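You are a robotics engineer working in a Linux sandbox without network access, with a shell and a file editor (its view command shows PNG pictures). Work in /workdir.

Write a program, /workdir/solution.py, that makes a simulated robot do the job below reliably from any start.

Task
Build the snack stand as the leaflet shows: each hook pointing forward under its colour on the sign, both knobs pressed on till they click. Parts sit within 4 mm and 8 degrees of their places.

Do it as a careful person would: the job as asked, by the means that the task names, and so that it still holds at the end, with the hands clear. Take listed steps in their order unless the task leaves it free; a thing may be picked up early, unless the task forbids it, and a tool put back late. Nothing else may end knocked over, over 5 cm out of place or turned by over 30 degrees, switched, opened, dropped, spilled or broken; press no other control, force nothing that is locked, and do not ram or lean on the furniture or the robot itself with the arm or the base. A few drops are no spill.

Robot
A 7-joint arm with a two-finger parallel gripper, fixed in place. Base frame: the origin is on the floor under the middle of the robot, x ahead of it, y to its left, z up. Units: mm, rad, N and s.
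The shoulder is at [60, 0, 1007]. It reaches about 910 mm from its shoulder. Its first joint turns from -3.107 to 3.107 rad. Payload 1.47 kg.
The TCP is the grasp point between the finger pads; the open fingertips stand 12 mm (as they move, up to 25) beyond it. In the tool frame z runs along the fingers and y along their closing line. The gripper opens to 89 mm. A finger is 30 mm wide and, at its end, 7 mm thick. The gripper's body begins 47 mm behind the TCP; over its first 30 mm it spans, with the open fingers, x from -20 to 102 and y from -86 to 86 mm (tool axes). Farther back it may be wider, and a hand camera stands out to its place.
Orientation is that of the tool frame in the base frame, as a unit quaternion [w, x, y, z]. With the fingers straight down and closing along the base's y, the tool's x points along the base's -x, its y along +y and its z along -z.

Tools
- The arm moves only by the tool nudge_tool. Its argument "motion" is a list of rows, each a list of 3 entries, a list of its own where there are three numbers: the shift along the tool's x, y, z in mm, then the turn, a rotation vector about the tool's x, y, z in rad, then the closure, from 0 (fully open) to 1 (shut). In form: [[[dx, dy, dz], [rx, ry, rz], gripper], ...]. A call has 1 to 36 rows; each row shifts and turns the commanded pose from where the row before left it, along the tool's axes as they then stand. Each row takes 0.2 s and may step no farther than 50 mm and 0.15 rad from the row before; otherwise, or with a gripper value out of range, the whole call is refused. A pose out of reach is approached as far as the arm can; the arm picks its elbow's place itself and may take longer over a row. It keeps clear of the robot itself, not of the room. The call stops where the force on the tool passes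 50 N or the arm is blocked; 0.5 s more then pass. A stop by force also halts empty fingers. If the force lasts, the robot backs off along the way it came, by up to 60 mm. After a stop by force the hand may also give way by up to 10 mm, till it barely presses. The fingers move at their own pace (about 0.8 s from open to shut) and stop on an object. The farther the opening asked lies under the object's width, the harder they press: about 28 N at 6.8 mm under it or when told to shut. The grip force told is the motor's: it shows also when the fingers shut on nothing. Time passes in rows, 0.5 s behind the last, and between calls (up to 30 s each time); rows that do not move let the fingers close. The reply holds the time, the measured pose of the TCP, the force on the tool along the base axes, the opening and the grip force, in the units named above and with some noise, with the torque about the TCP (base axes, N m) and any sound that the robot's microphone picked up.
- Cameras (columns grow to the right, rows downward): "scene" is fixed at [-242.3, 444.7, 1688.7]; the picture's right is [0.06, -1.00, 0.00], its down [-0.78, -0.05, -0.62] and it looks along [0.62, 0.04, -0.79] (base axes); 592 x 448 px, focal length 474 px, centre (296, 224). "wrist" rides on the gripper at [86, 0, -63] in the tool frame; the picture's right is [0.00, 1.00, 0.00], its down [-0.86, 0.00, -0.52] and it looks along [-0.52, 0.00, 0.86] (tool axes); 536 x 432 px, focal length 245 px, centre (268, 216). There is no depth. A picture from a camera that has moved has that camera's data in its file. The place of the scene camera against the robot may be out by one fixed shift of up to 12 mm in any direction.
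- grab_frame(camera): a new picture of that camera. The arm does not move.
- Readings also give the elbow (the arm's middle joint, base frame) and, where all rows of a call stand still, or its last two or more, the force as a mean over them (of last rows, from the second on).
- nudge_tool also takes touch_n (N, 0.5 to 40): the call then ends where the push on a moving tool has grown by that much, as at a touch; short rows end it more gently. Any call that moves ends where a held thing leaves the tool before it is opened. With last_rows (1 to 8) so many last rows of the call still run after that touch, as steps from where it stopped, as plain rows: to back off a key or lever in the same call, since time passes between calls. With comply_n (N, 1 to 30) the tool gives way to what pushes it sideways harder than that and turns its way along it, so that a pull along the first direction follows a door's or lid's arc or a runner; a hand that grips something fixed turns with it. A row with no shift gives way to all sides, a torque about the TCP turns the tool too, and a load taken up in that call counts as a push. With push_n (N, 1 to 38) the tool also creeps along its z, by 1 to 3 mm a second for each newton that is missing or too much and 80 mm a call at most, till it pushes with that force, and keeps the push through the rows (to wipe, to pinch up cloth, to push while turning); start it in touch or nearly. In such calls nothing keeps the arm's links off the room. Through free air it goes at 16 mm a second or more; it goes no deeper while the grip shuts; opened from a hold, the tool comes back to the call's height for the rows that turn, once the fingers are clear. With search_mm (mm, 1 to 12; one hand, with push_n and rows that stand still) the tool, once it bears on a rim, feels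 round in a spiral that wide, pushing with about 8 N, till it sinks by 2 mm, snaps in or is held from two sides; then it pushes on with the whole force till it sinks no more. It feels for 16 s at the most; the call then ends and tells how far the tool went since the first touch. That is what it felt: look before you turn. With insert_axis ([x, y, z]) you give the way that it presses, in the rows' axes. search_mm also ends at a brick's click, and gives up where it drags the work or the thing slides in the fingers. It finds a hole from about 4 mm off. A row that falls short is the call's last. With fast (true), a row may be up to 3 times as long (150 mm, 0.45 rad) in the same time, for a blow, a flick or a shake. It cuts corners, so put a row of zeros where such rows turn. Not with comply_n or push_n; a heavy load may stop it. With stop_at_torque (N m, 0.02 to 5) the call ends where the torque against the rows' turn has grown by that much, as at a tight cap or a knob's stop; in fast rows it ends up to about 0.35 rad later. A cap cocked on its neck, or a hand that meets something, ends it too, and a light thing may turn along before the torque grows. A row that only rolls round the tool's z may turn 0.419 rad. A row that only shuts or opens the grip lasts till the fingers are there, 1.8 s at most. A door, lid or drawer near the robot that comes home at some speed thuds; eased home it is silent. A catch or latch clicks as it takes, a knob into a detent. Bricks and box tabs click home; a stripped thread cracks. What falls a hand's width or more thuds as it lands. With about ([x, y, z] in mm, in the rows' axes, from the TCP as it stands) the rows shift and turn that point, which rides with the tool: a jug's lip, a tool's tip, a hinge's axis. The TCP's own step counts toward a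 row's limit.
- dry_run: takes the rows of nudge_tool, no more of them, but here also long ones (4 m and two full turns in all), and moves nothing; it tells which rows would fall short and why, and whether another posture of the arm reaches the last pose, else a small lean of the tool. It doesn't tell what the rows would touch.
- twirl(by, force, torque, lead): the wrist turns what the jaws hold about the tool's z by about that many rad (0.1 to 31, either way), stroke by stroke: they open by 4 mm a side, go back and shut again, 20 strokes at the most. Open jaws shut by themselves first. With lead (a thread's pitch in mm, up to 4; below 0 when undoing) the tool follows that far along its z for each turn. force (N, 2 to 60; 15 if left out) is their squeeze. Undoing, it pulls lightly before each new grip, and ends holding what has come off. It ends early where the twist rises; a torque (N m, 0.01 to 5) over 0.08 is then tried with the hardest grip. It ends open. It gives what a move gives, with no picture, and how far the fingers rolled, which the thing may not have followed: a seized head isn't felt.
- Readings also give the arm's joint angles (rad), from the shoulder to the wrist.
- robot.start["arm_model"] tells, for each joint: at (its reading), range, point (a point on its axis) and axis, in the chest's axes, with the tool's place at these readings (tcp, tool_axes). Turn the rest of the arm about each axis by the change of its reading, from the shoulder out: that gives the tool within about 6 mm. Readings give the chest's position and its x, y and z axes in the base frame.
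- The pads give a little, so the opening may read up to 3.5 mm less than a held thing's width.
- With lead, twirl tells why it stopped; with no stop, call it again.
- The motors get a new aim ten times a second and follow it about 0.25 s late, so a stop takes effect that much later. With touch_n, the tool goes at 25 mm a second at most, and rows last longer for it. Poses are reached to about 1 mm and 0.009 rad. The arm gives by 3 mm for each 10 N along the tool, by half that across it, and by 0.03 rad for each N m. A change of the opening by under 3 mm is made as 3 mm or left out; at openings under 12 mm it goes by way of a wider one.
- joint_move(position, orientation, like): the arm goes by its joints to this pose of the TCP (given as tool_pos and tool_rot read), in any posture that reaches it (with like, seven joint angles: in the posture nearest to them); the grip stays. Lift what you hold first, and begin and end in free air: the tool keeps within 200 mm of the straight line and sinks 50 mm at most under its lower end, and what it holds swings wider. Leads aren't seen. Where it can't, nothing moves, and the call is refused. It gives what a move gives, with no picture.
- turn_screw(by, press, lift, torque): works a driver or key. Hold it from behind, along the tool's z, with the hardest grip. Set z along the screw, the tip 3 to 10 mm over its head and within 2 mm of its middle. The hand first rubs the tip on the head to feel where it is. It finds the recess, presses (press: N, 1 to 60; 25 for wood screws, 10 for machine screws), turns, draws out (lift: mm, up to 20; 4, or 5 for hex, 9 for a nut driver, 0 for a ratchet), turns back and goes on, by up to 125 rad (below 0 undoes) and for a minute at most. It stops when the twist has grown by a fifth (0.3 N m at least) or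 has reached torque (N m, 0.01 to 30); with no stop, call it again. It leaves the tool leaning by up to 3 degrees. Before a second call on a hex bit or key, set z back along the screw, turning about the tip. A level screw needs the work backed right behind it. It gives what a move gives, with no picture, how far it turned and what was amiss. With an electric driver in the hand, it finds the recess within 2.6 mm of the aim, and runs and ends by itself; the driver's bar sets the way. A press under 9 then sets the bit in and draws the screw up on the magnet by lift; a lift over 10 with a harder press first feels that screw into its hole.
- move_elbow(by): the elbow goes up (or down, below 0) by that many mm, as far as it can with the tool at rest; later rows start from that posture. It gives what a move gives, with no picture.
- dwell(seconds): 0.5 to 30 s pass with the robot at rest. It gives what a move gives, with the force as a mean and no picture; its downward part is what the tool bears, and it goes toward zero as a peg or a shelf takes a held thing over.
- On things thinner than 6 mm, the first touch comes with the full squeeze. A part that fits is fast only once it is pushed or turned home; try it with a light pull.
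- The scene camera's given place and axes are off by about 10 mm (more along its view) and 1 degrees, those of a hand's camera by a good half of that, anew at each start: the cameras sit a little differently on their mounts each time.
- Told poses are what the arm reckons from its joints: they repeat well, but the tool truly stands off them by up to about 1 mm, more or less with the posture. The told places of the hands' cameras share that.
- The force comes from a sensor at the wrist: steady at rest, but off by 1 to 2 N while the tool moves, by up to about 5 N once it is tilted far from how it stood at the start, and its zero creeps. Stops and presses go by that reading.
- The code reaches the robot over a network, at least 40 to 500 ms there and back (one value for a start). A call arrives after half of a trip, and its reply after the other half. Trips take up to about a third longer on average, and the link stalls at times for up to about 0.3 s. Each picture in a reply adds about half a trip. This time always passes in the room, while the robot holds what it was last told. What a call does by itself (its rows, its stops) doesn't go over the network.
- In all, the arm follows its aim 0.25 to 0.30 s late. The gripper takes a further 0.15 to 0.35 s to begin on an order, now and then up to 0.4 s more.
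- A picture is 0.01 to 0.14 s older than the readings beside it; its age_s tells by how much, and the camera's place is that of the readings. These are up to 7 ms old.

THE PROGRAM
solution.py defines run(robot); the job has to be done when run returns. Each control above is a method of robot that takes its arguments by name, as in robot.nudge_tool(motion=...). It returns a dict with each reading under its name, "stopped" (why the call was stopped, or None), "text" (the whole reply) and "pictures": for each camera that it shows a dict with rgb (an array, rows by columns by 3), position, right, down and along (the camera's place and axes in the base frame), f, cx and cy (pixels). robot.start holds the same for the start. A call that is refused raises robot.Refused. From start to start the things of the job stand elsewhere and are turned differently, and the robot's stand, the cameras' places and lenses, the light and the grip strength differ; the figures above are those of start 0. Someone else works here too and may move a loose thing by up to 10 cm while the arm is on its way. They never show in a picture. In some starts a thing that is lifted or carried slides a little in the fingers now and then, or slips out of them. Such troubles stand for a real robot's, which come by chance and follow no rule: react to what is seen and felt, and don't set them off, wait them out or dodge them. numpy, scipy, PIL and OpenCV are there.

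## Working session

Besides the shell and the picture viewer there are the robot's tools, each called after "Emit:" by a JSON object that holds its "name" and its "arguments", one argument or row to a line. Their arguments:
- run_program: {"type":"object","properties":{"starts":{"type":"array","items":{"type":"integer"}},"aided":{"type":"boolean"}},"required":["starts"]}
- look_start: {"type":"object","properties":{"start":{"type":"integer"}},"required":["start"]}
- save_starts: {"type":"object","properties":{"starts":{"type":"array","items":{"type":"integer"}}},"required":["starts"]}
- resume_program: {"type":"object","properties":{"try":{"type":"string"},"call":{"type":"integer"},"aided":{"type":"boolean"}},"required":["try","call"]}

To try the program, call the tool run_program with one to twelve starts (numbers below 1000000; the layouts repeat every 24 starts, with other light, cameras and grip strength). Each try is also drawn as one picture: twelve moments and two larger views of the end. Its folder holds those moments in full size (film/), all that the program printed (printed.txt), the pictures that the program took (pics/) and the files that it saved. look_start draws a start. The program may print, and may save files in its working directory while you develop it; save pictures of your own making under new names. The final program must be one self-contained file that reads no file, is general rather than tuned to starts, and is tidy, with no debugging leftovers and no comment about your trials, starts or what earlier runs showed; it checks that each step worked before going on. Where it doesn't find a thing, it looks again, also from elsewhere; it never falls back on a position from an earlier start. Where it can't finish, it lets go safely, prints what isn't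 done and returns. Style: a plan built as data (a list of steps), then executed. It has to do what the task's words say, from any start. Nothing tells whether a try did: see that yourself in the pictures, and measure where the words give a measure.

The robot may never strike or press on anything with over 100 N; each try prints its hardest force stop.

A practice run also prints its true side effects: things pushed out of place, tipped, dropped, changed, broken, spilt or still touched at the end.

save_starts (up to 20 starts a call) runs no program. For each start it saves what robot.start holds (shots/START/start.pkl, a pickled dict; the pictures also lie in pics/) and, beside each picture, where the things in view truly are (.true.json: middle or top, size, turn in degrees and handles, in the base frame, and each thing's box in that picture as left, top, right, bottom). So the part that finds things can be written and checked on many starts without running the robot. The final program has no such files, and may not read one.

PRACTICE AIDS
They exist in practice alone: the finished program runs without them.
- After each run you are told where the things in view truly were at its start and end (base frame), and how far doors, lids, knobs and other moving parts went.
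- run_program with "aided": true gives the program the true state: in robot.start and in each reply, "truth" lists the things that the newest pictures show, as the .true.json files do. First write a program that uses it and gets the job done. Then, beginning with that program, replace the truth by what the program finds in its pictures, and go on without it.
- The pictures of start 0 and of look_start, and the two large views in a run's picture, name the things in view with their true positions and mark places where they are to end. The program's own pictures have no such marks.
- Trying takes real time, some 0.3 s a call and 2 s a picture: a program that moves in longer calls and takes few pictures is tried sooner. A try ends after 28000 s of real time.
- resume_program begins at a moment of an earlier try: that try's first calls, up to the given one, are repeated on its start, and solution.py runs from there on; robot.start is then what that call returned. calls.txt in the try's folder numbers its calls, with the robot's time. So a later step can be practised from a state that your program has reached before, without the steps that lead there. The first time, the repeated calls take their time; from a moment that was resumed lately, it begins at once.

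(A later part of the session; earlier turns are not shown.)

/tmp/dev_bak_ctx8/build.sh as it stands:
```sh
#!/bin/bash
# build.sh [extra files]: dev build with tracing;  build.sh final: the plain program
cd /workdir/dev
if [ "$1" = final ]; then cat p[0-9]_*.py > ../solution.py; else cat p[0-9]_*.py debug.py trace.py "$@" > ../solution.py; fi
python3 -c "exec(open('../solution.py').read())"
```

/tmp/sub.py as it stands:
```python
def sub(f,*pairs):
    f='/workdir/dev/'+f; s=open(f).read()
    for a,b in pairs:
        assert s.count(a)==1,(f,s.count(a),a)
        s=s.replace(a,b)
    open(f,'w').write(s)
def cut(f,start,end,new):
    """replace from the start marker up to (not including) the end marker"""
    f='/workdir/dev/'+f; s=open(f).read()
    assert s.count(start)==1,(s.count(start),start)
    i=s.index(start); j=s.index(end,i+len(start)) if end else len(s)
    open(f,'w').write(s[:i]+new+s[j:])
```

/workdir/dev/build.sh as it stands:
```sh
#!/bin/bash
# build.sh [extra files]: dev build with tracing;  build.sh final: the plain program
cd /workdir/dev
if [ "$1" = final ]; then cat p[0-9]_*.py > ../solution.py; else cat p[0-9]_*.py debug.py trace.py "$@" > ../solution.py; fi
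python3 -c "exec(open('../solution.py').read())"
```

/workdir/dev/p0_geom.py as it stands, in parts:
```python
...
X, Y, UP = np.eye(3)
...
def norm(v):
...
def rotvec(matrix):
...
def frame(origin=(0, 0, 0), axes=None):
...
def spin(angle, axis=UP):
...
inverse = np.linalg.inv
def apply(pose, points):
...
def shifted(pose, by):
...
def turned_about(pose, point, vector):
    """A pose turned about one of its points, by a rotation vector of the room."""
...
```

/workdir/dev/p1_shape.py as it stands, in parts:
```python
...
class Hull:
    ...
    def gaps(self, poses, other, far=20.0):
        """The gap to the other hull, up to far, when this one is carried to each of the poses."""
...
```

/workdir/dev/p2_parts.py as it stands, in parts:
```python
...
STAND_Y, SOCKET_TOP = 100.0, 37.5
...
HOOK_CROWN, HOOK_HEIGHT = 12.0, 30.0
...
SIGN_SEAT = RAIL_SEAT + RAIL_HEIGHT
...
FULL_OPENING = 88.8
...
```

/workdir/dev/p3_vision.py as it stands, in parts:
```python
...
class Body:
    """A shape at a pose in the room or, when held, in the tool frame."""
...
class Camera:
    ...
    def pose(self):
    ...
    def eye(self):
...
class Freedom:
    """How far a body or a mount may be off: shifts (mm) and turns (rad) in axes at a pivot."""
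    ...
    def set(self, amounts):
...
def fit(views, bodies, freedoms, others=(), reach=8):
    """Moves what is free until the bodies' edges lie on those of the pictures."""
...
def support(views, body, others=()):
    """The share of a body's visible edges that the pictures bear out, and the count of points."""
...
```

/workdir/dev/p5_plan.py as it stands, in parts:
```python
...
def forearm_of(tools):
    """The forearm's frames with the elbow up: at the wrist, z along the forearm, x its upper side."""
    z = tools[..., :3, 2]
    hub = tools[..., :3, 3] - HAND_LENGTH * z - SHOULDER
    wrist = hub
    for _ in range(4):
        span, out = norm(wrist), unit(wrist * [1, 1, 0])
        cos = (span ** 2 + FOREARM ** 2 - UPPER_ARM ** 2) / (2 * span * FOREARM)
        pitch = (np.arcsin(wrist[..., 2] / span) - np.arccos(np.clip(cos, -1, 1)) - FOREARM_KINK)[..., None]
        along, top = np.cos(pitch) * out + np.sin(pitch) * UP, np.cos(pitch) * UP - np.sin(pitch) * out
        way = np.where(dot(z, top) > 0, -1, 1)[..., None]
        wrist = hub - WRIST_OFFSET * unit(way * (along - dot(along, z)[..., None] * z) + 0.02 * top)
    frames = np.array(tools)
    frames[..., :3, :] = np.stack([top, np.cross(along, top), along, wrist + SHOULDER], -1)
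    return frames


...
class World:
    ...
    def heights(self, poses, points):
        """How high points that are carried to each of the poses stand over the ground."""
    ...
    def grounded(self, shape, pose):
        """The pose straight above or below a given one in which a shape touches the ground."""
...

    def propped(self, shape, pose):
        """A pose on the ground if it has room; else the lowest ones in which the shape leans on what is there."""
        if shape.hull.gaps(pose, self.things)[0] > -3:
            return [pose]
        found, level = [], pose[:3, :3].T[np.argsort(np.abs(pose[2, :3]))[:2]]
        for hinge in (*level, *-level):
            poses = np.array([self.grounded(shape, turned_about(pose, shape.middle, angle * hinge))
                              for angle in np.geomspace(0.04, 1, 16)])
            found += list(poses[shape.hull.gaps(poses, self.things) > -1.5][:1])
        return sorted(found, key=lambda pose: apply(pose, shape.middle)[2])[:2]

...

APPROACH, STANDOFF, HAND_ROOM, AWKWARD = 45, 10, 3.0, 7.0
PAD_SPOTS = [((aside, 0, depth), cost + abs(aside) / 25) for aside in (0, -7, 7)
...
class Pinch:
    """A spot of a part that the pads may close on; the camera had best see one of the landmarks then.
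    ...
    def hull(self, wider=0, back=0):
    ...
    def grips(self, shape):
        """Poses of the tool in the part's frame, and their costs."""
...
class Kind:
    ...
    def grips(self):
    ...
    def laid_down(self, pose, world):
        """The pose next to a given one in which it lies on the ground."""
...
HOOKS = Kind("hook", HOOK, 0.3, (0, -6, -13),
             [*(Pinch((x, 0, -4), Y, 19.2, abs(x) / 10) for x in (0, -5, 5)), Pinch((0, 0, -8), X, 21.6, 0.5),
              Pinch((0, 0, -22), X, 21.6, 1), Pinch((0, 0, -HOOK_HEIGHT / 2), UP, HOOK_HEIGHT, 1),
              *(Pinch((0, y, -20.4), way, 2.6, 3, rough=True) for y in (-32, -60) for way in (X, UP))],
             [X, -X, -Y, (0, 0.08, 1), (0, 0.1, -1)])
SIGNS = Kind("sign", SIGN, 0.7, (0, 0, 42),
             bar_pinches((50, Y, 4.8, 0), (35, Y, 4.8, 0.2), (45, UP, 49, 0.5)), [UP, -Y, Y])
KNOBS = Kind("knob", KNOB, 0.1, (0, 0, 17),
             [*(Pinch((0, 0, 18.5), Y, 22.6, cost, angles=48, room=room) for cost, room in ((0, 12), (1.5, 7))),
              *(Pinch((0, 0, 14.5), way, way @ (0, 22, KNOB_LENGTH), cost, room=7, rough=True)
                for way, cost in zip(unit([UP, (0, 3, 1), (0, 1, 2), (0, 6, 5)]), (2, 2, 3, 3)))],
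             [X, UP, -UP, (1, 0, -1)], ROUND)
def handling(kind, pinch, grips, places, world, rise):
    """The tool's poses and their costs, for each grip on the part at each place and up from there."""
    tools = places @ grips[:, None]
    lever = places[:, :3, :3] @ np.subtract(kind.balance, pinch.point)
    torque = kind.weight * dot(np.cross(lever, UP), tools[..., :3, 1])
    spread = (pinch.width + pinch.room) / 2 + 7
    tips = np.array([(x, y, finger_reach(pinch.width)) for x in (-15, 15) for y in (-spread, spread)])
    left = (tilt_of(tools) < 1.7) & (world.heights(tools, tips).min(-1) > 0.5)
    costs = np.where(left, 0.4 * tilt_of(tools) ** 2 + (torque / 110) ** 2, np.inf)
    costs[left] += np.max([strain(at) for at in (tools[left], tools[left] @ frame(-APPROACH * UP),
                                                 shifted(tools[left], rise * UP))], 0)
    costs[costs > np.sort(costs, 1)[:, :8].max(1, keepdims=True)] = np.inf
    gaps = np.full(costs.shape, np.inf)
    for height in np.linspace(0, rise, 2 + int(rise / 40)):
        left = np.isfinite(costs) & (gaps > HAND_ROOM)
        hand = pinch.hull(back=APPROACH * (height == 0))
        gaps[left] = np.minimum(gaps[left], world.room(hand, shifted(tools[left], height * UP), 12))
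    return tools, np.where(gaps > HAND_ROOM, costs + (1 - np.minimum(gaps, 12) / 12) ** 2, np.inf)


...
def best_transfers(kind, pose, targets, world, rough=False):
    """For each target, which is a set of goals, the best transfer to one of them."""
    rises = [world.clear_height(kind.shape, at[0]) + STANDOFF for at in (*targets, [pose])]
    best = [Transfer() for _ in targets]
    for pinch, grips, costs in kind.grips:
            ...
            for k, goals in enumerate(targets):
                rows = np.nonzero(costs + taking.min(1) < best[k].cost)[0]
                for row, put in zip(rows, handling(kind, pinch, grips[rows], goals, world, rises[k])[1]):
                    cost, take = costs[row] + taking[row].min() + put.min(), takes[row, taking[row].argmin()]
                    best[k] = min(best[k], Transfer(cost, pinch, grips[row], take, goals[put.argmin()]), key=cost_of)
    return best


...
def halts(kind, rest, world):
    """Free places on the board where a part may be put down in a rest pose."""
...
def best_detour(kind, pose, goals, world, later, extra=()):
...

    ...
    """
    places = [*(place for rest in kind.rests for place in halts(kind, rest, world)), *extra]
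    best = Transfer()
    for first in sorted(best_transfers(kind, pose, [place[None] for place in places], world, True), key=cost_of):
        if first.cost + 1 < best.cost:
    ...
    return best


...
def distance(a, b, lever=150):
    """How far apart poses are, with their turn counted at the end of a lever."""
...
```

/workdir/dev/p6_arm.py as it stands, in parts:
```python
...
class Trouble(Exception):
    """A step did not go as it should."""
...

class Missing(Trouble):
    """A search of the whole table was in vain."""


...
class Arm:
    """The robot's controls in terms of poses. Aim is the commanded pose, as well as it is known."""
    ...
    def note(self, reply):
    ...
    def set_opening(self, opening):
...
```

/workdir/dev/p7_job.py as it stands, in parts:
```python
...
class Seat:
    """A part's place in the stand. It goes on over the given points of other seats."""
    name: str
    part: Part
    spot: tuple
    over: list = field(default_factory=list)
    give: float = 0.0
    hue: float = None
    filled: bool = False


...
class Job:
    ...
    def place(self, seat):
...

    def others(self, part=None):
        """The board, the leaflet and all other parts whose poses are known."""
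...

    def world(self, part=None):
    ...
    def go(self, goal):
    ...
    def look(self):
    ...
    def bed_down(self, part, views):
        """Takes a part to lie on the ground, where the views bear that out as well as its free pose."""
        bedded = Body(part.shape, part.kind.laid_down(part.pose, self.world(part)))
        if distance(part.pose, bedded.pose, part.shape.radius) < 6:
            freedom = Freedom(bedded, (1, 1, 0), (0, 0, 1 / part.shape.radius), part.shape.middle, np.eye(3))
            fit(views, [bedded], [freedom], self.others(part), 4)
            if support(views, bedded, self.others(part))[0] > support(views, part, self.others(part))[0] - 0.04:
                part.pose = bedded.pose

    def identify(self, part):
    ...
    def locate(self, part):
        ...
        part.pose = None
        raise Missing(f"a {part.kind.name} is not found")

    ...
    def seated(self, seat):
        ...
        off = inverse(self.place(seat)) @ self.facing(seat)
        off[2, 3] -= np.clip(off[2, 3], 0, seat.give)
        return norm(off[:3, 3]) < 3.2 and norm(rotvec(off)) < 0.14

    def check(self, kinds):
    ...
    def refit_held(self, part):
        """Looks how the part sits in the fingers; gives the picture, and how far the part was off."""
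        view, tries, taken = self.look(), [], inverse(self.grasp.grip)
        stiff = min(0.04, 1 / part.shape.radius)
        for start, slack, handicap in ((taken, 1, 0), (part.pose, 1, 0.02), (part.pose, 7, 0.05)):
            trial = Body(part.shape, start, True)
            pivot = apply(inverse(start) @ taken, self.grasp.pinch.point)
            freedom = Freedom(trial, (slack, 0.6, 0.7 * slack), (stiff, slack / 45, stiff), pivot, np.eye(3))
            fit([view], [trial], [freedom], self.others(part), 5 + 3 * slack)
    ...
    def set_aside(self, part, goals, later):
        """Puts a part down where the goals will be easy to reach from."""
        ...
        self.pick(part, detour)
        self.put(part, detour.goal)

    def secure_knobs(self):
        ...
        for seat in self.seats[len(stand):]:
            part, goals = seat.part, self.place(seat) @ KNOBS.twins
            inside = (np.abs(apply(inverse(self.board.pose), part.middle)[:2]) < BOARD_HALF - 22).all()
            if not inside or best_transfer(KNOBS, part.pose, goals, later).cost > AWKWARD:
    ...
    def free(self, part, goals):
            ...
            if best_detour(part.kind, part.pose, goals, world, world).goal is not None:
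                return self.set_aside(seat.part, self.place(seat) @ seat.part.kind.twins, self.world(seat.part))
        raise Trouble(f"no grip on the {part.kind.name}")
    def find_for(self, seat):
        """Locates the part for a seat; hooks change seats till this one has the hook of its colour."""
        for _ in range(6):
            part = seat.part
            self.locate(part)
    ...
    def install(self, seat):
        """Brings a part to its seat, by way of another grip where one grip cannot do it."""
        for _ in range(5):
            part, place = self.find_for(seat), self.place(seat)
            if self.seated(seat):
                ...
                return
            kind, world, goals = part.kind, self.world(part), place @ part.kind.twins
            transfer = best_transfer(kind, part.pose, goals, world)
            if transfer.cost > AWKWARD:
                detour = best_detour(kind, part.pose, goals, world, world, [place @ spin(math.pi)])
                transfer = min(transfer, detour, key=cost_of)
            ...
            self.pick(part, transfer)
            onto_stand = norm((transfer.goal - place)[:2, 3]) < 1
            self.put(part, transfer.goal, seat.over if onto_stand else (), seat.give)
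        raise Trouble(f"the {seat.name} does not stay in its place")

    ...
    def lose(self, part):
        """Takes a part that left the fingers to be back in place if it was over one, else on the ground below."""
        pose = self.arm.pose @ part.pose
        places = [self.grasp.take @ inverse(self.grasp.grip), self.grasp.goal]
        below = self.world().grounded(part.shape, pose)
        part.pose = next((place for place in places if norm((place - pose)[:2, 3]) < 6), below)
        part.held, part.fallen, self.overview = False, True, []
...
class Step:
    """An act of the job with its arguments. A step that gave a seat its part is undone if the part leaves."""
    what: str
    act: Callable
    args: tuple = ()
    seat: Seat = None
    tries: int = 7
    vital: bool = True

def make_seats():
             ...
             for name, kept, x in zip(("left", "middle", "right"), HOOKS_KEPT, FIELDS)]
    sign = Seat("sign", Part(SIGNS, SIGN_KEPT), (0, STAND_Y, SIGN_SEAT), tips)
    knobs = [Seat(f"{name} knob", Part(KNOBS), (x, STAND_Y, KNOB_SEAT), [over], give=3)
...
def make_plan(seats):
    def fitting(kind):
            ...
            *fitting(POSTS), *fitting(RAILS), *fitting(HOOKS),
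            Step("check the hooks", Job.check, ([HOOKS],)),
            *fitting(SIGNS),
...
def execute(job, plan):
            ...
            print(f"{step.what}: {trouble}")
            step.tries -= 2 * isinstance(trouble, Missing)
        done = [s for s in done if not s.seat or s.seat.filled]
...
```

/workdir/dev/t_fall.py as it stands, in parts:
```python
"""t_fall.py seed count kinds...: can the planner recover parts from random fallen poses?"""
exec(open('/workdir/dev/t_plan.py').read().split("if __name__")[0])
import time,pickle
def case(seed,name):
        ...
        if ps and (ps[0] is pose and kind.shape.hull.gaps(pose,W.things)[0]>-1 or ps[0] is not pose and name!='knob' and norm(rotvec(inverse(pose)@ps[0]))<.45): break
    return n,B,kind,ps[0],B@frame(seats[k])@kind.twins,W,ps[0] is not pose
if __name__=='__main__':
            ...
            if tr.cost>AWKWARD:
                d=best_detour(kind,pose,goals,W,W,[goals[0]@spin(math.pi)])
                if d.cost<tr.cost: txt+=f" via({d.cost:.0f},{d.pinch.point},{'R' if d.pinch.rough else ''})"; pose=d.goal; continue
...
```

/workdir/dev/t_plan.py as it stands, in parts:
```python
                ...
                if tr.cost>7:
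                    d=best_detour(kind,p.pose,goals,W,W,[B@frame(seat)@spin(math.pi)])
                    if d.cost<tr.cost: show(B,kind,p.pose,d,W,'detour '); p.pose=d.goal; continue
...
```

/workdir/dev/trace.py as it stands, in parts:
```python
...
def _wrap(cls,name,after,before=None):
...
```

```bash
cd /workdir/dev; cat > /tmp/e2.py <<'EOF'
exec(open('/tmp/sub.py').read())
sub('p5_plan.py',
('APPROACH, STANDOFF, HAND_ROOM, AWKWARD = 45, 10, 3.0, 7.0','APPROACH, STANDOFF, AWKWARD = 45, 10, 7.0\nLEAST_ROOM, FAIR_ROOM, AMPLE_ROOM = 1.0, 3.0, 12.0'),
('''    costs[costs > np.sort(costs, 1)[:, :8].max(1, keepdims=True)] = np.inf
''','''    costs[costs > np.sort(costs, 1)[:, :16 if pinch.rough else 8].max(1, keepdims=True)] = np.inf
'''),
('''(gaps > HAND_ROOM)
''','''(gaps > LEAST_ROOM)
'''),
('''height * UP), 12))
    return tools, np.where(gaps > HAND_ROOM, costs + (1 - np.minimum(gaps, 12) / 12) ** 2, np.inf)
''','''height * UP), AMPLE_ROOM))
    costs += (1 - np.minimum(gaps / AMPLE_ROOM, 1)) ** 2 + AWKWARD * (gaps < FAIR_ROOM)
    return tools, np.where(gaps > LEAST_ROOM, costs, np.inf)
'''),
('''    """For each target, which is a set of goals, the best transfer to one of them."""''',
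 '''    """For each target, which is a set of goals, the best transfer to one of them; lower goals are better."""'''),
('''                for row, put in zip(rows, handling(kind, pinch, grips[rows], goals, world, rises[k])[1]):
''','''                putting = handling(kind, pinch, grips[rows], goals, world, rises[k])[1]
                for row, put in zip(rows, putting + (goals - goals[0])[:, 2, 3] / 8):
'''),
('''              Pinch((0, 0, -22), X, 21.6, 1), Pinch((0, 0, -HOOK_HEIGHT / 2), UP, HOOK_HEIGHT, 1),
''','''              Pinch((0, 0, -22), X, 21.6, 1), Pinch((0, 0, -HOOK_HEIGHT / 2), UP, HOOK_HEIGHT, 1),
              *(Pinch((x, 0, -27), Y, 19.2, 2) for x in (-8, 8)),
'''))
sub('p7_job.py',
('''    """A part's place in the stand. It goes on over the given points of other seats."""''',
 '''    """A part's place in the stand. It goes on over the given points of other seats.

    Give is how much higher the part stands till it is pressed; slide is how far it may slide down by itself.
    """'''),
('''    give: float = 0.0
    hue''','''    give: float = 0.0
    slide: float = 0.0
    hue'''),
('''    def others(self, part=None):''','''    def goals(self, seat):
        """The poses in which a seat's part may be let go."""
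        poses = self.place(seat) @ seat.part.kind.twins
        return np.concatenate([shifted(poses, height * UP) for height in sorted({0, seat.slide})])

    def others(self, part=None):'''),
('''            part, goals = seat.part, self.place(seat) @ KNOBS.twins
''','''            part, goals = seat.part, self.goals(seat)
'''),
('''self.set_aside(seat.part, self.place(seat) @ seat.part.kind.twins, self.world(seat.part))''','''self.set_aside(seat.part, self.goals(seat), self.world(seat.part))'''),
('''self.world(part), place @ part.kind.twins
''','''self.world(part), self.goals(seat)
'''),
('''(0, STAND_Y, SIGN_SEAT), tips)''','''(0, STAND_Y, SIGN_SEAT), tips, slide=25)'''),
('''            onto_stand = norm((transfer.goal - place)[:2, 3]) < 1
            self.put(part, transfer.goal, seat.over if onto_stand else (), seat.give)
''','''            if norm((transfer.goal - place)[:2, 3]) < 1:
                self.put(part, transfer.goal, seat.over, seat.give)
                part.pose = frame(place[:3, 3], part.pose[:3, :3])
            else:
                self.put(part, transfer.goal, give=4)
'''),
('''        self.put(part, detour.goal)
''','''        self.put(part, detour.goal, give=4)
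'''))
sub('t_fall.py',("B@frame(seats[k])@kind.twins,W","np.concatenate([B@frame(np.add(seats[k],h*UP))@kind.twins for h in sorted({0,25*(name=='sign')})]),W"),("range(4)","range(6)"))
EOF
python3 /tmp/e2.py
export OMP_NUM_THREADS=1; (timeout 570 python3 t_fall.py 0 45 hook knob > /tmp/f1.txt 2>&1 &) ; timeout 570 python3 t_fall.py 0 45 rail sign post > /tmp/f2.txt 2>&1; while pgrep -f t_fall.py >/dev/null; do sleep 3; done; wc -l /tmp/f[12].txt; grep -h "LOOP\|NOGRIP\|via.*via.*via\|Error" /tmp/f1.txt /tmp/f2.txt | sort | cut -c1-230; grep -h sign /tmp/f2.txt | head -8
```

```text
   90 /tmp/f1.txt
  135 /tmp/f2.txt
  225 total
hook seed 32 n=22 at [112.0, 65.0, 17.0] up [0.0, 0.08, 1.0] : NOGRIP 1s
knob seed 10 n=17 at [-111.0, 181.0, 2.0] up [1.0, 0.0, 0.0] : NOGRIP 1s
knob seed 4 n=17 at [172.0, 183.0, 2.0] up [1.0, 0.0, 0.0] : NOGRIP 1s
sign seed 12 n=12 at [21.0, 106.0, 24.0] up [0.09, 1.0, 0.0] lean: via(44,(98, 0, 45),) via(43,(45, 0, 45),) via(43,(45, 0, 45),) via(43,(45, 0, 45),) via(43,(45, 0, 45),) via(43,(45, 0, 45),) LOOP 16s
sign seed 34 n=0 at [-18.0, 79.0, 42.0] up [-0.22, 0.98, 0.0] lean: NOGRIP 1s
sign seed 41 n=12 at [-203.0, -3.0, 11.0] up [-0.0, 1.0, 0.04] lean: via(44,(-98, 0, 45),) via(43,(-45, 0, 45),) via(43,(-45, 0, 45),) via(43,(-45, 0, 45),) via(43,(-45, 0, 45),) via(43,(-45, 0, 45),) LOOP 14s
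sign seed 44 n=12 at [-47.0, 86.0, 21.0] up [0.09, 1.0, 0.0] lean: via(44,(45, 0, 45),) via(43,(45, 0, 45),) via(43,(45, 0, 45),) via(43,(45, 0, 45),) via(43,(45, 0, 45),) via(43,(45, 0, 45),) LOOP 14s
sign seed 0 n=22 at [-69.0, 31.0, 14.0] up [0.0, 1.0, 0.0] : via(46,(98, 0, 45),) via(13,(45, 0, 45),) ok 0.6 6s
sign seed 1 n=6 at [2.0, 4.0, 14.0] up [0.0, -1.0, 0.0] : ok 8.7 2s
sign seed 2 n=22 at [-228.0, -59.0, 15.0] up [0.05, -1.0, 0.0] lean: ok 6.1 0s
sign seed 3 n=22 at [-204.0, 34.0, 14.0] up [0.0, -1.0, 0.0] : ok 6.0 0s
sign seed 4 n=17 at [-51.0, -12.0, 14.0] up [0.0, -1.0, 0.0] : ok 7.9 2s
sign seed 5 n=12 at [-214.0, 102.0, 61.0] up [-0.41, -0.91, 0.0] lean: ok 6.7 0s
sign seed 6 n=6 at [-321.0, 57.0, 21.0] up [0.09, -1.0, 0.0] lean: ok 7.0 0s
sign seed 7 n=23 at [-44.0, 24.0, 14.0] up [0.0, -1.0, 0.0] : ok 18.0 1s
```

```bash
cd /workdir/dev; for r in 019_start22 019_start7 019_start17 018_start17 018_start19; do echo == $r; grep -v "refit\|picture" ../runs/$r/trace.txt | grep -B3 -A2 -i "left the\|slip" | sed -e 's/ M=\[[^]]*\]//' -e 's/ q=\[[^]]*\]//' -e 's/, /,/g' | cut -c1-260 | head -7; done
```

```text
== 019_start22
  #124 nudge9 {'touch_n': 12} t=272.6 p=[630.6,278.3,1028.3] F=[0.8,0.3,-1.4] o=8.0/27.6 ez=1260
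  #125 joint0  t=273.9 p=[630.8,278.4,1027.9] F=[0.8,0.2,-1.2] o=8.0/27.3 ez=1262
  #126 nudge2  t=274.9 p=[630.6,278.0,1057.8] F=[0.7,0.3,-1.3] o=8.0/28.4 ez=1262
  #127 nudge12  t=276.6 p=[510.8,362.6,1050.4] F=[0.7,0.4,-0.2] o=0.0/21.3 ez=1289 stopped in row 5: the held thing left the tool; the commanded pose is now the measured one
fit the left post: stopped in row 5: the held thing left the tool; the commanded pose is now the measured one
HOME twist 0.0
  #128 nudge6  t=278.6 p=[349.2,320.9,1107.8] F=[1.6,-0.2,0.1] o=0.0/21.2 ez=1289
== 019_start7
  #252 nudge12 {'touch_n': 4} t=498.5 p=[610.3,172.5,802.9] F=[0.0,0.3,0.5] o=46.9/0.1 ez=1232
  #253 nudge1  t=499.9 p=[611.3,173.4,803.2] F=[1.1,2.4,0.5] o=18.9/28.2 ez=1231
  #254 nudge7 {'touch_n': 12} t=501.9 p=[611.2,173.2,835.0] F=[-0.2,0.6,0.1] o=18.9/27.8 ez=1241
  #255 nudge9  t=504.1 p=[470.9,278.4,962.8] F=[-0.3,0.2,0.0] o=0.0/19.3 ez=1294 heard: thud stopped in row 8: the held thing left the tool; the commanded pose is now the measured one
fit the right hook: stopped in row 8: the held thing left the tool; the commanded pose is now the measured one
HOME twist 0.1
  #256 nudge17  t=508.1 p=[350.0,322.1,1108.7] F=[0.7,-0.1,0.4] o=0.0/19.4 ez=1290
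== 019_start17
  #58 nudge1  t=146.1 p=[362.9,195.1,774.7] F=[0.0,-0.1,-0.4] o=22.7/28.2 ez=1297
  #59 nudge3 {'touch_n': 12} t=147.4 p=[362.6,194.8,785.9] F=[-0.1,0.0,-0.4] o=22.7/27.8 ez=1299
  #60 nudge1  t=148.4 p=[362.1,195.2,816.0] F=[-0.3,-0.2,-0.3] o=22.7/27.5 ez=1303
  #61 nudge22  t=154.2 p=[298.5,351.3,794.0] F=[-0.3,-0.2,-0.3] o=0.0/20.0 ez=1288 stopped in row 22: the held thing left the tool; the commanded pose is now the measured one
secure the knobs: stopped in row 22: the held thing left the tool; the commanded pose is now the measured one
HOME twist 0.4
  #62 nudge17  t=158.3 p=[316.1,356.5,1108.1] F=[-0.3,0.6,0.3] o=0.0/20.6 ez=1283
== 018_start17
  #365 nudge12 {'touch_n': 4} t=717.9 p=[284.9,338.4,777.4] F=[-0.3,-0.4,0.6] o=50.8/0.0 ez=1286
  #366 nudge1  t=719.8 p=[284.7,338.2,777.2] F=[-0.3,-0.5,0.5] o=22.3/28.1 ez=1286
  #367 nudge3 {'touch_n': 12} t=721.1 p=[284.2,337.9,789.2] F=[-0.2,-0.3,0.3] o=22.3/27.3 ez=1289
  #368 nudge17  t=723.5 p=[249.3,369.7,901.5] F=[-0.9,0.5,1.0] o=0.0/22.3 ez=1301 stopped in row 8: the held thing left the tool; the commanded pose is now the measured one
fit the left knob: stopped in row 8: the held thing left the tool; the commanded pose is now the measured one
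HOME twist 0.3
  #369 nudge8  t=725.9 p=[315.6,357.4,1108.3] F=[-0.7,0.5,0.9] o=0.0/22.3 ez=1291 heard: thud,thud
== 018_start19
  #257 nudge7 {'touch_n': 12} t=530.9 p=[454.7,-130.0,832.7] F=[0.0,-0.3,-0.2] o=19.1/27.8 ez=1299
  #258 nudge1  t=531.9 p=[454.8,-130.2,862.2] F=[-0.3,-0.3,-0.1] o=19.1/27.6 ez=1302
  #259 nudge1  t=532.9 p=[426.0,-129.7,863.3] F=[0.3,-0.2,-0.2] o=19.1/27.9 ez=1304
  #260 nudge9  t=534.6 p=[453.7,-32.8,920.3] F=[0.0,-0.3,-0.1] o=0.0/23.2 ez=1304 heard: thud stopped in row 5: the held thing left the tool; the commanded pose is now the measured one
fit the middle hook: stopped in row 5: the held thing left the tool; the commanded pose is now the measured one
HOME twist 0.2
  #261 nudge17  t=538.8 p=[376.2,81.4,1106.8] F=[-0.3,0.0,-0.5] o=0.0/22.5 ez=1233
```

```bash
cd /workdir/dev; cat > /tmp/e3.py <<'EOF'
exec(open('/tmp/sub.py').read())
sub('p5_plan.py',
('''    places = [*(place for rest in kind.rests for place in halts(kind, rest, world)), *extra]
''','''    targets = [*(place[None] for rest in kind.rests for place in halts(kind, rest, world)), *extra]
'''),
('''[place[None] for place in places], world, True)''','''targets, world, rough=True)'''),
('''    def propped(self, shape, pose):''','''    def dropped(self, shape, pose):
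        """The pose straight below a given one in which a shape first meets something."""
        poses = np.linspace(pose, self.grounded(shape, pose), 150)
        return poses[np.argmax(np.r_[shape.hull.gaps(poses[:-1], self.things) < 0, True])]

    def propped(self, shape, pose):'''))
sub('p6_arm.py',('''class Missing(Trouble):
    """A search of the whole table was in vain."""''','''class InVain(Trouble):
    """A long effort led to nothing."""'''))
sub('p7_job.py',
('[place @ spin(math.pi)])','[goals @ spin(math.pi)])'),
('raise Missing(','raise InVain('),('isinstance(trouble, Missing)','isinstance(trouble, InVain)'),
('''        raise Trouble(f"the {seat.name} does not stay in its place")''','''        raise InVain(f"the {seat.name} does not stay in its place")'''),
('''        for _ in range(5):
            part, place = self.find_for(seat)''','''        for _ in range(6):
            part, place = self.find_for(seat)'''),
('''        if distance(part.pose, bedded.pose, part.shape.radius) < 6:
            freedom = Freedom(bedded, (1, 1, 0), (0, 0, 1 / part.shape.radius), part.shape.middle, np.eye(3))
            fit(views, [bedded], [freedom], self.others(part), 4)
            if support(views, bedded, self.others(part))[0] > support(views, part, self.others(part))[0] - 0.04:
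                part.pose = bedded.pose
''','''        sunk = world.heights(part.pose, part.shape.corners).min() < -3
        if sunk or distance(part.pose, bedded.pose, part.shape.radius / 2) < 25:
            fit(views, [bedded], [Freedom(bedded, (3, 3, 0.3), (0, 0, 2 / part.shape.radius), part.shape.middle,
                                          np.eye(3))], others)
            if support(views, bedded, others)[0] > support(views, part, others)[0] - (0.15 if sunk else 0.06):
                part.pose = bedded.pose
'''),
('''        bedded = Body(part.shape, part.kind.laid_down(part.pose, self.world(part)))
''','''        world, others = self.world(part), self.others(part)
        bedded = Body(part.shape, part.kind.laid_down(part.pose, world))
'''),
('''        off[2, 3] -= np.clip(off[2, 3], 0, seat.give)
        return norm(off[:3, 3]) < 3.2 and norm(rotvec(off)) < 0.14
''','''        return norm(off[:2, 3]) < 3 and -4 < off[2, 3] < seat.give + 4 and norm(rotvec(off)) < 0.14
'''),
('''        view, tries, taken = self.look(), [], inverse(self.grasp.grip)
        stiff = min(0.04, 1 / part.shape.radius)
        for start, slack, handicap in ((taken, 1, 0), (part.pose, 1, 0.02), (part.pose, 7, 0.05)):
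            trial = Body(part.shape, start, True)
            pivot = apply(inverse(start) @ taken, self.grasp.pinch.point)
''','''        view, tries, taken, point = self.look(), [], inverse(self.grasp.grip), self.grasp.pinch.point
        slid = shifted(turned_about(taken, point, rotvec(part.pose @ self.grasp.grip) * Y),
                       apply(part.pose - taken, point) * [1, 0, 1])
        stiff = min(0.04, 1 / part.shape.radius)
        for start, slack, handicap in ((taken, 1, 0), (slid, 1, 0.03), (slid, 7, 0.12)):
            trial = Body(part.shape, start, True)
            pivot = apply(inverse(start) @ taken, point)
'''),
('''        below = self.world().grounded(part.shape, pose)
''','''        below = self.world().dropped(part.shape, pose)
'''),
('''else on the ground below."""''','''else to lie below."""'''))
sub('t_fall.py',("[goals[0]@spin(math.pi)]","[goals@spin(math.pi)]"))
sub('t_plan.py',("[B@frame(seat)@spin(math.pi)]","[goals@spin(math.pi)]"))
EOF
python3 /tmp/e3.py; grep -n "def check" -A14 p7_job.py | head -30; cat t_held.py | head -40
```

```text
309:    def check(self, kinds):
310-        """Looks some kinds of parts over; one that is out of its seat is fitted again if it lies open."""
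311-        views, stand = [], Body(STAND_FRONT, self.board.pose)
312-        for _ in range(2):
313-            views.append(self.look_at(stand, views, side=-self.board.pose[:3, 1]))
314-        for seat in self.seats:
315-            part, known = seat.part, seat.part.pose
316-            if part.kind in kinds and not (self.likeliest(part, views, [known]) > SEEN and self.seated(seat)):
317-                part.pose, part.views = known, views
318-                if not (self.identify(part) and self.seated(seat)):
319-                    seat.filled = self.seats[-1].filled
320-                    part.pose = known if seat.filled else part.pose
321-                    raise Trouble(f"the {seat.name} is not seen in its place")
322-
323-    # ------------------------------------------------------------ handling
exec(open('/workdir/dev/env.py').read())
import re
NAMES={'post':'stand post','rail':'hook rail','hook':'packet hook','sign':'snack sign','knob':'end knob'}
def cases(pat):
    for d in sorted(glob.glob(f'/workdir/runs/{pat}')):
        n=0;k=0
        for l in open(d+'/trace.txt'):
            m=re.match(r'  #(\d+) ',l)
            if m: n=int(m[1])
            m=re.match(r'PICK (\w+) cost \S+ (\(.*?\))',l)
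            if m: point=eval(m[2]); k=0
            m=re.match(r'HELD (\w+) off ([\d.]+) vs grip \[(.*?)\] \[(.*?)\]',l)
            if m:
                k+=1
                if k>2 or n>560: continue
                S=load_state(f'{d}/s{n:03d}_held.pkl'); p=[p for p in S.parts if p.held][0]; v=S.view(n)
                slid=frame(np.array(m[3].split(),float),turn(np.array(m[4].split(),float)/1000))
                T=[t['centre'] for t in v.truth if t['name']==NAMES[m[1]]]
                if not T: continue
                c=min(T,key=lambda c:norm(apply(v.tool,p.middle)-c))
                yield d.split('/')[-1],n,m[1],S,v,p,inverse(slid)@p.pose,point,np.array(c)
def one(v,p,O,taken,point,shifts,turns,reach):
    t=Body(p.shape,taken,True); fit([v],[t],[Freedom(t,shifts,turns,point,np.eye(3))],O,reach); return t,support([v],t,O)[0]
if __name__=='__main__':
    from collections import defaultdict
    R=defaultdict(lambda:defaultdict(list))
    for d,n,kind,S,v,p,taken,point,c in cases('019_start*'):
        O=S.others(p); st=min(.04,1/p.shape.radius)
        def err(pose): return S.board.pose[:3,:3].T@(apply(v.tool@pose,p.shape.middle)-c)
        R[kind]['taken'].append((d,err(taken),0)); R[kind]['run'].append((d,err(p.pose),0))
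        for name,a in dict(old=((1,.6,.7),(st,1/45,st),8),tight=((.5,.3,.15),(st/3,.008,st/3),8),tighter=((.3,.2,.06),(st/6,.004,st/6),8),wide=((7,.3,5),(st/3,.15,st/3),26)).items():
            t,s=one(v,p,O,taken,point,*a); R[kind][name].append((d,err(t.pose),s))
    pickle.dump({k:dict(v) for k,v in R.items()},open('/tmp/R.pkl','wb'))
    for kind in R:
        for name,x in R[kind].items():
            E=np.array([e for _,e,_ in x]); s=np.array([s for *_,s in x])
            print(f'{kind} {name:8s} n={len(E)} mean',E.mean(0),'std',E.std(0),'max',np.abs(E).max(0),'support %.2f min %.2f'%(s.mean(),s.min()))
        for ref in ('tight','tighter'): print('   wide gain over',ref,np.sort([w[2]-t[2] for w,t in zip(R[kind]['wide'],R[kind][ref])])[-6:])
```

```bash
cd /workdir/dev; grep -n "InVain\|def dropped\|slid = " p*.py | cut -c1-140; ./build.sh && echo built
```

```text
p5_plan.py:70:    def dropped(self, shape, pose):
p6_arm.py:13:class InVain(Trouble):
p7_job.py:272:        raise InVain(f"a {part.kind.name} is not found")
p7_job.py:366:        slid = shifted(turned_about(taken, point, rotvec(part.pose @ self.grasp.grip) * Y),
p7_job.py:496:        raise InVain(f"the {seat.name} does not stay in its place")
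p7_job.py:610:            step.tries -= 2 * isinstance(trouble, InVain)
built
```

```bash
cd /workdir/dev; cat > /tmp/e4.py <<'EOF'
exec(open('/tmp/sub.py').read())
sub('p7_job.py',
('''    """An act of the job with its arguments. A step that gave a seat its part is undone if the part leaves."""''',
'''    """An act of the job with its arguments.

    It is undone when its seat loses its part, or by any trouble before the seat that it guards is filled.
    """'''),
('''    seat: Seat = None
    tries''','''    seat: Seat = None
    guards: Seat = None
    tries'''),
('''Job.check, ([HOOKS],)),''','''Job.check, ([HOOKS],), guards=fitting(SIGNS)[0].seat),'''),
('''            step.tries -= 2 * isinstance(trouble, InVain)
''','''            step.tries -= 2 * isinstance(trouble, InVain)
            done = [s for s in done if not s.guards or s.guards.filled]
'''))
EOF
python3 /tmp/e4.py
cat > inject.py <<'EOF'

# ---- dev only: lets go of parts in mid-carry, to practise the recovery
_INJ=dict(kinds={'post':.5,'rail':1,'hook':.5,'sign':1,'knob':.6},salt=1)
_inj=dict(left=None,seen=set(),rng=None,width=0)
def _armed(job,r,part,t):
    if _inj['rng'] is None: _inj['rng']=np.random.default_rng(int(abs(job.board.pose[0,3])*1000)+_INJ['salt'])
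    _inj['left']=None
    if id(part) not in _inj['seen']:
        _inj['seen'].add(id(part))
        if _inj['rng'].random()<_INJ['kinds'].get(part.kind.name,0):
            way=norm((t.goal@t.grip-t.take)[:3,3])/30
            _inj['left']=int(_inj['rng'].random()*(way+2)); _inj['width']=t.pinch.width
_wrap(Job,'pick',_armed)
_wrap(Job,'let_go',None,lambda *a:_inj.update(left=None))
_rr=Arm.run_rows
def _run_rows(arm,poses,**o):
    k=_inj['left']
    if k is None or o: return _rr(arm,poses,**o)
    if k>=len(poses):
        _inj['left']=k-len(poses); return _rr(arm,poses,**o)
    _inj['left']=None; poses=list(poses[:k+3]); poses+=[poses[-1]]*(k+5-len(poses))
    steps=[inverse(a)@b for a,b in zip([arm.aim,*poses],poses)]
    rows=[[s[:3,3].tolist(),rotvec(s).tolist(),1.0 if i<k else 1-(_inj['width']+30)/FULL_OPENING] for i,s in enumerate(steps)][-36:]
    arm.note(arm.robot.nudge_tool(motion=rows)); arm.closure=0.5; arm.set_opening(0)
    raise Trouble('INJECTED drop')
Arm.run_rows=_run_rows
EOF
./build.sh
```

```text
(no output)
```

Emit:
{"name": "run_program", "arguments": {
  "starts": [5,7,14,17,22,8,9,10],
  "aided": true
}}

```text
start 5: the program ran to its end; ended at 772 s after 403 calls; force stops 0; side effects: none; picture: runs/020_start5/film.png
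truly, at the start (base frame, mm): stand post middle [668.0, 244.0, 880.0], turned -45.0 degrees; stand post middle [732.0, 180.0, 880.0], turned -45.0 degrees; packet hook middle [671.0, 49.0, 778.0], turned -45.0 degrees; packet hook middle [558.0, 162.0, 778.0], turned -45.0 degrees; packet hook middle [615.0, 106.0, 778.0], turned -45.0 degrees; hook rail middle [170.0, 488.0, 760.0], turned -45.0 degrees; snack sign middle [262.0, 580.0, 784.0], turned -45.0 degrees; end knob middle [338.0, 245.0, 760.0], turned 170.0 degrees; end knob middle [411.0, 84.0, 754.0], turned -82.0 degrees
truly, at the end (base frame, mm): stand post middle [410.0, 488.0, 886.0], turned -13.0 degrees; stand post middle [587.0, 311.0, 886.0], turned -28.0 degrees; packet hook middle [410.0, 423.0, 932.0], turned -45.0 degrees; packet hook middle [466.0, 367.0, 932.0], turned -45.0 degrees; packet hook middle [521.0, 313.0, 933.0], turned -45.0 degrees; hook rail middle [499.0, 399.0, 926.0], turned -45.0 degrees; snack sign middle [498.0, 400.0, 972.0], turned -45.0 degrees; end knob middle [410.0, 488.0, 1022.0], turned -140.0 degrees; end knob middle [587.0, 311.0, 1022.0], turned -26.0 degrees; grey work board middle [428.0, 329.0, 761.0], turned -45.0 degrees; stand foot middle [468.0, 370.0, 768.0], turned -45.0 degrees
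truly, parts that move: left curtain slides from 0 (shut) to 806 (open) mm: 644.6 at the start, 644.6 to 644.6 on the way, 644.6 at the end
the stand is built

start 7: the program ran to its end; ended at 234 s after 100 calls; force stops 0; side effects: none; picture: runs/020_start7/film.png
truly, at the start (base frame, mm): stand post middle [633.0, 279.0, 880.0], turned -45.0 degrees; stand post middle [696.0, 216.0, 880.0], turned -45.0 degrees; packet hook middle [636.0, 84.0, 778.0], turned -45.0 degrees; packet hook middle [523.0, 197.0, 778.0], turned -45.0 degrees; packet hook middle [579.0, 141.0, 778.0], turned -45.0 degrees; hook rail middle [92.0, 595.0, 760.0], turned -23.0 degrees; snack sign middle [226.0, 615.0, 784.0], turned -45.0 degrees; end knob middle [376.0, 277.0, 760.0], turned -40.0 degrees; end knob middle [192.0, 355.0, 760.0], turned 23.0 degrees; grey work board middle [392.0, 364.0, 761.0], turned -45.0 degrees; stand foot middle [433.0, 405.0, 768.0], turned -45.0 degrees
truly, at the end (base frame, mm): stand post middle [633.0, 279.0, 880.0], turned -45.0 degrees; stand post middle [696.0, 216.0, 880.0], turned -45.0 degrees; packet hook middle [636.0, 84.0, 778.0], turned -45.0 degrees; packet hook middle [523.0, 197.0, 778.0], turned -45.0 degrees; packet hook middle [579.0, 141.0, 778.0], turned -45.0 degrees; hook rail middle [92.0, 595.0, 760.0], turned -23.0 degrees; snack sign middle [226.0, 615.0, 784.0], turned -45.0 degrees; end knob middle [378.0, 279.0, 760.0], turned 44.0 degrees; end knob middle [285.0, 349.0, 760.0], turned 70.0 degrees; grey work board middle [392.0, 364.0, 761.0], turned -45.0 degrees; stand foot middle [433.0, 405.0, 768.0], turned -45.0 degrees
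truly, parts that move: left curtain slides from 0 (shut) to 806 (open) mm: 644.6 at the start, 644.6 to 644.6 on the way, 644.6 at the end
find the parts: a knob is not found
not done: find the parts, secure the knobs, read the sign, fit the left post, fit the right post, fit the rail, fit the left hook, fit the middle hook, fit the right hook, check the hooks, fit the sign, fit the left knob, press the left knob on, fit the right knob, press the right knob on, check the stand

start 14: the program ran to its end; ended at 837 s after 411 calls; force stops 0; side effects: none; picture: runs/020_start14/film.png
truly, at the start (base frame, mm): stand post middle [704.0, 279.0, 880.0], turned -45.0 degrees; stand post middle [767.0, 216.0, 880.0], turned -45.0 degrees; packet hook middle [706.0, 84.0, 778.0], turned -45.0 degrees; packet hook middle [593.0, 197.0, 778.0], turned -45.0 degrees; packet hook middle [650.0, 141.0, 778.0], turned -45.0 degrees; hook rail middle [197.0, 629.0, 760.0], turned -55.0 degrees; snack sign middle [297.0, 615.0, 784.0], turned -45.0 degrees; end knob middle [448.0, 159.0, 760.0], turned 153.0 degrees; end knob middle [282.0, 394.0, 760.0], turned 163.0 degrees; grey work board middle [463.0, 364.0, 761.0], turned -45.0 degrees
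truly, at the end (base frame, mm): stand post middle [446.0, 523.0, 886.0], turned -14.0 degrees; stand post middle [622.0, 346.0, 886.0], turned -28.0 degrees; packet hook middle [446.0, 458.0, 932.0], turned -45.0 degrees; packet hook middle [501.0, 403.0, 932.0], turned -45.0 degrees; packet hook middle [557.0, 347.0, 932.0], turned -45.0 degrees; hook rail middle [534.0, 435.0, 926.0], turned 135.0 degrees; snack sign middle [533.0, 434.0, 972.0], turned -45.0 degrees; end knob middle [446.0, 523.0, 1022.0], turned -119.0 degrees; end knob middle [622.0, 346.0, 1022.0], turned -161.0 degrees; grey work board middle [463.0, 364.0, 761.0], turned -45.0 degrees; stand foot middle [504.0, 405.0, 768.0], turned -45.0 degrees
truly, parts that move: left curtain slides from 0 (shut) to 806 (open) mm: 644.6 at the start, 644.6 to 644.6 on the way, 644.6 at the end
the stand is built

start 17: the program ran to its end; ended at 864 s after 451 calls; force stops 0; side effects: none; picture: runs/020_start17/film.png
truly, at the start (base frame, mm): stand post middle [597.0, 315.0, 880.0], turned -45.0 degrees; stand post middle [661.0, 251.0, 880.0], turned -45.0 degrees; packet hook middle [600.0, 120.0, 778.0], turned -45.0 degrees; packet hook middle [487.0, 233.0, 778.0], turned -45.0 degrees; packet hook middle [544.0, 176.0, 778.0], turned -45.0 degrees; hook rail middle [5.0, 558.0, 760.0], turned -35.0 degrees; snack sign middle [191.0, 651.0, 784.0], turned -45.0 degrees; end knob middle [358.0, 195.0, 760.0], turned -169.0 degrees; end knob middle [424.0, 586.0, 751.0], turned 27.0 degrees
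truly, at the end (base frame, mm): stand post middle [339.0, 559.0, 886.0], turned -17.0 degrees; stand post middle [516.0, 382.0, 886.0], turned -25.0 degrees; packet hook middle [340.0, 492.0, 932.0], turned -45.0 degrees; packet hook middle [393.0, 439.0, 931.0], turned -45.0 degrees; packet hook middle [450.0, 382.0, 931.0], turned -45.0 degrees; hook rail middle [427.0, 470.0, 926.0], turned -45.0 degrees; snack sign middle [428.0, 471.0, 972.0], turned -45.0 degrees; end knob middle [339.0, 559.0, 1022.0], turned -134.0 degrees; end knob middle [516.0, 382.0, 1022.0], turned -140.0 degrees; grey work board middle [357.0, 400.0, 761.0], turned -45.0 degrees; stand foot middle [398.0, 440.0, 768.0], turned -45.0 degrees
truly, parts that move: left curtain slides from 0 (shut) to 806 (open) mm: 644.6 at the start, 644.6 to 644.6 on the way, 644.6 at the end
the stand is built

start 22: the program ran to its end; ended at 819 s after 441 calls; force stops 0; side effects: none; picture: runs/020_start22/film.png
truly, at the start (base frame, mm): stand post middle [633.0, 279.0, 880.0], turned -45.0 degrees; stand post middle [696.0, 216.0, 880.0], turned -45.0 degrees; packet hook middle [636.0, 84.0, 778.0], turned -45.0 degrees; packet hook middle [523.0, 197.0, 778.0], turned -45.0 degrees; packet hook middle [579.0, 141.0, 778.0], turned -45.0 degrees; hook rail middle [206.0, 688.0, 760.0], turned 133.0 degrees; snack sign middle [226.0, 615.0, 784.0], turned -45.0 degrees; end knob middle [312.0, 270.0, 760.0], turned -32.0 degrees; end knob middle [102.0, 390.0, 752.0], turned -143.0 degrees; grey work board middle [392.0, 364.0, 761.0], turned -45.0 degrees; stand foot middle [433.0, 405.0, 768.0], turned -45.0 degrees
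truly, at the end (base frame, mm): stand post middle [375.0, 523.0, 886.0], turned -8.0 degrees; stand post middle [552.0, 347.0, 886.0], turned -30.0 degrees; packet hook middle [375.0, 458.0, 932.0], turned -45.0 degrees; packet hook middle [430.0, 403.0, 932.0], turned -45.0 degrees; packet hook middle [486.0, 347.0, 932.0], turned -45.0 degrees; hook rail middle [463.0, 435.0, 926.0], turned 135.0 degrees; snack sign middle [463.0, 435.0, 972.0], turned -45.0 degrees; end knob middle [375.0, 523.0, 1022.0], turned -109.0 degrees; end knob middle [552.0, 347.0, 1022.0], turned -38.0 degrees; grey work board middle [392.0, 364.0, 761.0], turned -45.0 degrees; stand foot middle [433.0, 405.0, 768.0], turned -45.0 degrees
truly, parts that move: left curtain slides from 0 (shut) to 806 (open) mm: 644.6 at the start, 644.6 to 644.6 on the way, 644.6 at the end
the stand is built

start 8: the program ran to its end; ended at 782 s after 376 calls; force stops 0; side effects: none; picture: runs/020_start8/film.png
truly, at the start (base frame, mm): stand post middle [562.0, 350.0, 880.0], turned -45.0 degrees; stand post middle [626.0, 287.0, 880.0], turned -45.0 degrees; packet hook middle [565.0, 155.0, 778.0], turned -45.0 degrees; packet hook middle [452.0, 268.0, 778.0], turned -45.0 degrees; packet hook middle [508.0, 212.0, 778.0], turned -45.0 degrees; hook rail middle [68.0, 583.0, 760.0], turned -72.0 degrees; snack sign middle [155.0, 686.0, 784.0], turned -45.0 degrees; end knob middle [344.0, 320.0, 760.0], turned 62.0 degrees; end knob middle [368.0, 274.0, 760.0], turned 50.0 degrees
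truly, at the end (base frame, mm): stand post middle [304.0, 594.0, 886.0], turned -6.0 degrees; stand post middle [481.0, 417.0, 886.0], turned -31.0 degrees; packet hook middle [304.0, 528.0, 931.0], turned -45.0 degrees; packet hook middle [360.0, 473.0, 932.0], turned -45.0 degrees; packet hook middle [415.0, 418.0, 932.0], turned -45.0 degrees; hook rail middle [392.0, 506.0, 926.0], turned -45.0 degrees; snack sign middle [392.0, 506.0, 972.0], turned -45.0 degrees; end knob middle [481.0, 417.0, 1022.0], turned -64.0 degrees; end knob middle [304.0, 594.0, 1022.0], turned 161.0 degrees; grey work board middle [322.0, 435.0, 761.0], turned -45.0 degrees; stand foot middle [362.0, 476.0, 768.0], turned -45.0 degrees
truly, parts that move: left curtain slides from 0 (shut) to 806 (open) mm: 644.6 at the start, 644.6 to 644.6 on the way, 644.6 at the end
the stand is built

start 9: the program ran to its end; ended at 838 s after 446 calls; force stops 0; side effects: none; picture: runs/020_start9/film.png
truly, at the start (base frame, mm): stand post middle [633.0, 350.0, 880.0], turned -45.0 degrees; stand post middle [697.0, 286.0, 880.0], turned -45.0 degrees; packet hook middle [636.0, 155.0, 778.0], turned -45.0 degrees; packet hook middle [523.0, 268.0, 778.0], turned -45.0 degrees; packet hook middle [579.0, 211.0, 778.0], turned -45.0 degrees; hook rail middle [123.0, 679.0, 760.0], turned -33.0 degrees; snack sign middle [226.0, 686.0, 784.0], turned -45.0 degrees; end knob middle [196.0, 436.0, 760.0], turned -165.0 degrees; end knob middle [349.0, 282.0, 760.0], turned -117.0 degrees; grey work board middle [392.0, 435.0, 761.0], turned -45.0 degrees; stand foot middle [433.0, 476.0, 768.0], turned -45.0 degrees
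truly, at the end (base frame, mm): stand post middle [375.0, 594.0, 886.0], turned -18.0 degrees; stand post middle [551.0, 417.0, 886.0], turned -28.0 degrees; packet hook middle [373.0, 530.0, 931.0], turned -45.0 degrees; packet hook middle [431.0, 473.0, 931.0], turned -45.0 degrees; packet hook middle [484.0, 420.0, 932.0], turned -45.0 degrees; hook rail middle [463.0, 506.0, 926.0], turned -45.0 degrees; snack sign middle [463.0, 506.0, 972.0], turned -45.0 degrees; end knob middle [551.0, 417.0, 1022.0], turned -152.0 degrees; end knob middle [375.0, 594.0, 1022.0], turned -110.0 degrees; grey work board middle [392.0, 435.0, 761.0], turned -45.0 degrees; stand foot middle [433.0, 476.0, 768.0], turned -45.0 degrees
truly, parts that move: left curtain slides from 0 (shut) to 806 (open) mm: 644.6 at the start, 644.6 to 644.6 on the way, 644.6 at the end
the stand is built

start 10: the program ran to its end; ended at 236 s after 102 calls; force stops 0; side effects: none; picture: runs/020_start10/film.png
truly, at the start (base frame, mm): stand post middle [668.0, 315.0, 880.0], turned -45.0 degrees; stand post middle [732.0, 251.0, 880.0], turned -45.0 degrees; packet hook middle [671.0, 120.0, 778.0], turned -45.0 degrees; packet hook middle [558.0, 233.0, 778.0], turned -45.0 degrees; packet hook middle [614.0, 176.0, 778.0], turned -45.0 degrees; hook rail middle [110.0, 565.0, 760.0], turned 155.0 degrees; snack sign middle [262.0, 651.0, 784.0], turned -45.0 degrees; end knob middle [435.0, 320.0, 760.0], turned -31.0 degrees; end knob middle [273.0, 385.0, 760.0], turned 115.0 degrees; grey work board middle [428.0, 400.0, 761.0], turned -45.0 degrees; stand foot middle [468.0, 440.0, 768.0], turned -45.0 degrees
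truly, at the end (base frame, mm): stand post middle [668.0, 315.0, 880.0], turned -45.0 degrees; stand post middle [732.0, 251.0, 880.0], turned -45.0 degrees; packet hook middle [671.0, 120.0, 778.0], turned -45.0 degrees; packet hook middle [558.0, 233.0, 778.0], turned -45.0 degrees; packet hook middle [614.0, 176.0, 778.0], turned -45.0 degrees; hook rail middle [110.0, 565.0, 760.0], turned 155.0 degrees; snack sign middle [262.0, 651.0, 784.0], turned -45.0 degrees; end knob middle [435.0, 320.0, 760.0], turned -31.0 degrees; end knob middle [273.0, 385.0, 760.0], turned 115.0 degrees; grey work board middle [428.0, 400.0, 761.0], turned -45.0 degrees; stand foot middle [468.0, 440.0, 768.0], turned -45.0 degrees
find the parts: a knob is not found
not done: find the parts, secure the knobs, read the sign, fit the left post, fit the right post, fit the rail, fit the left hook, fit the middle hook, fit the right hook, check the hooks, fit the sign, fit the left knob, press the left knob on, fit the right knob, press the right knob on, check the stand
```

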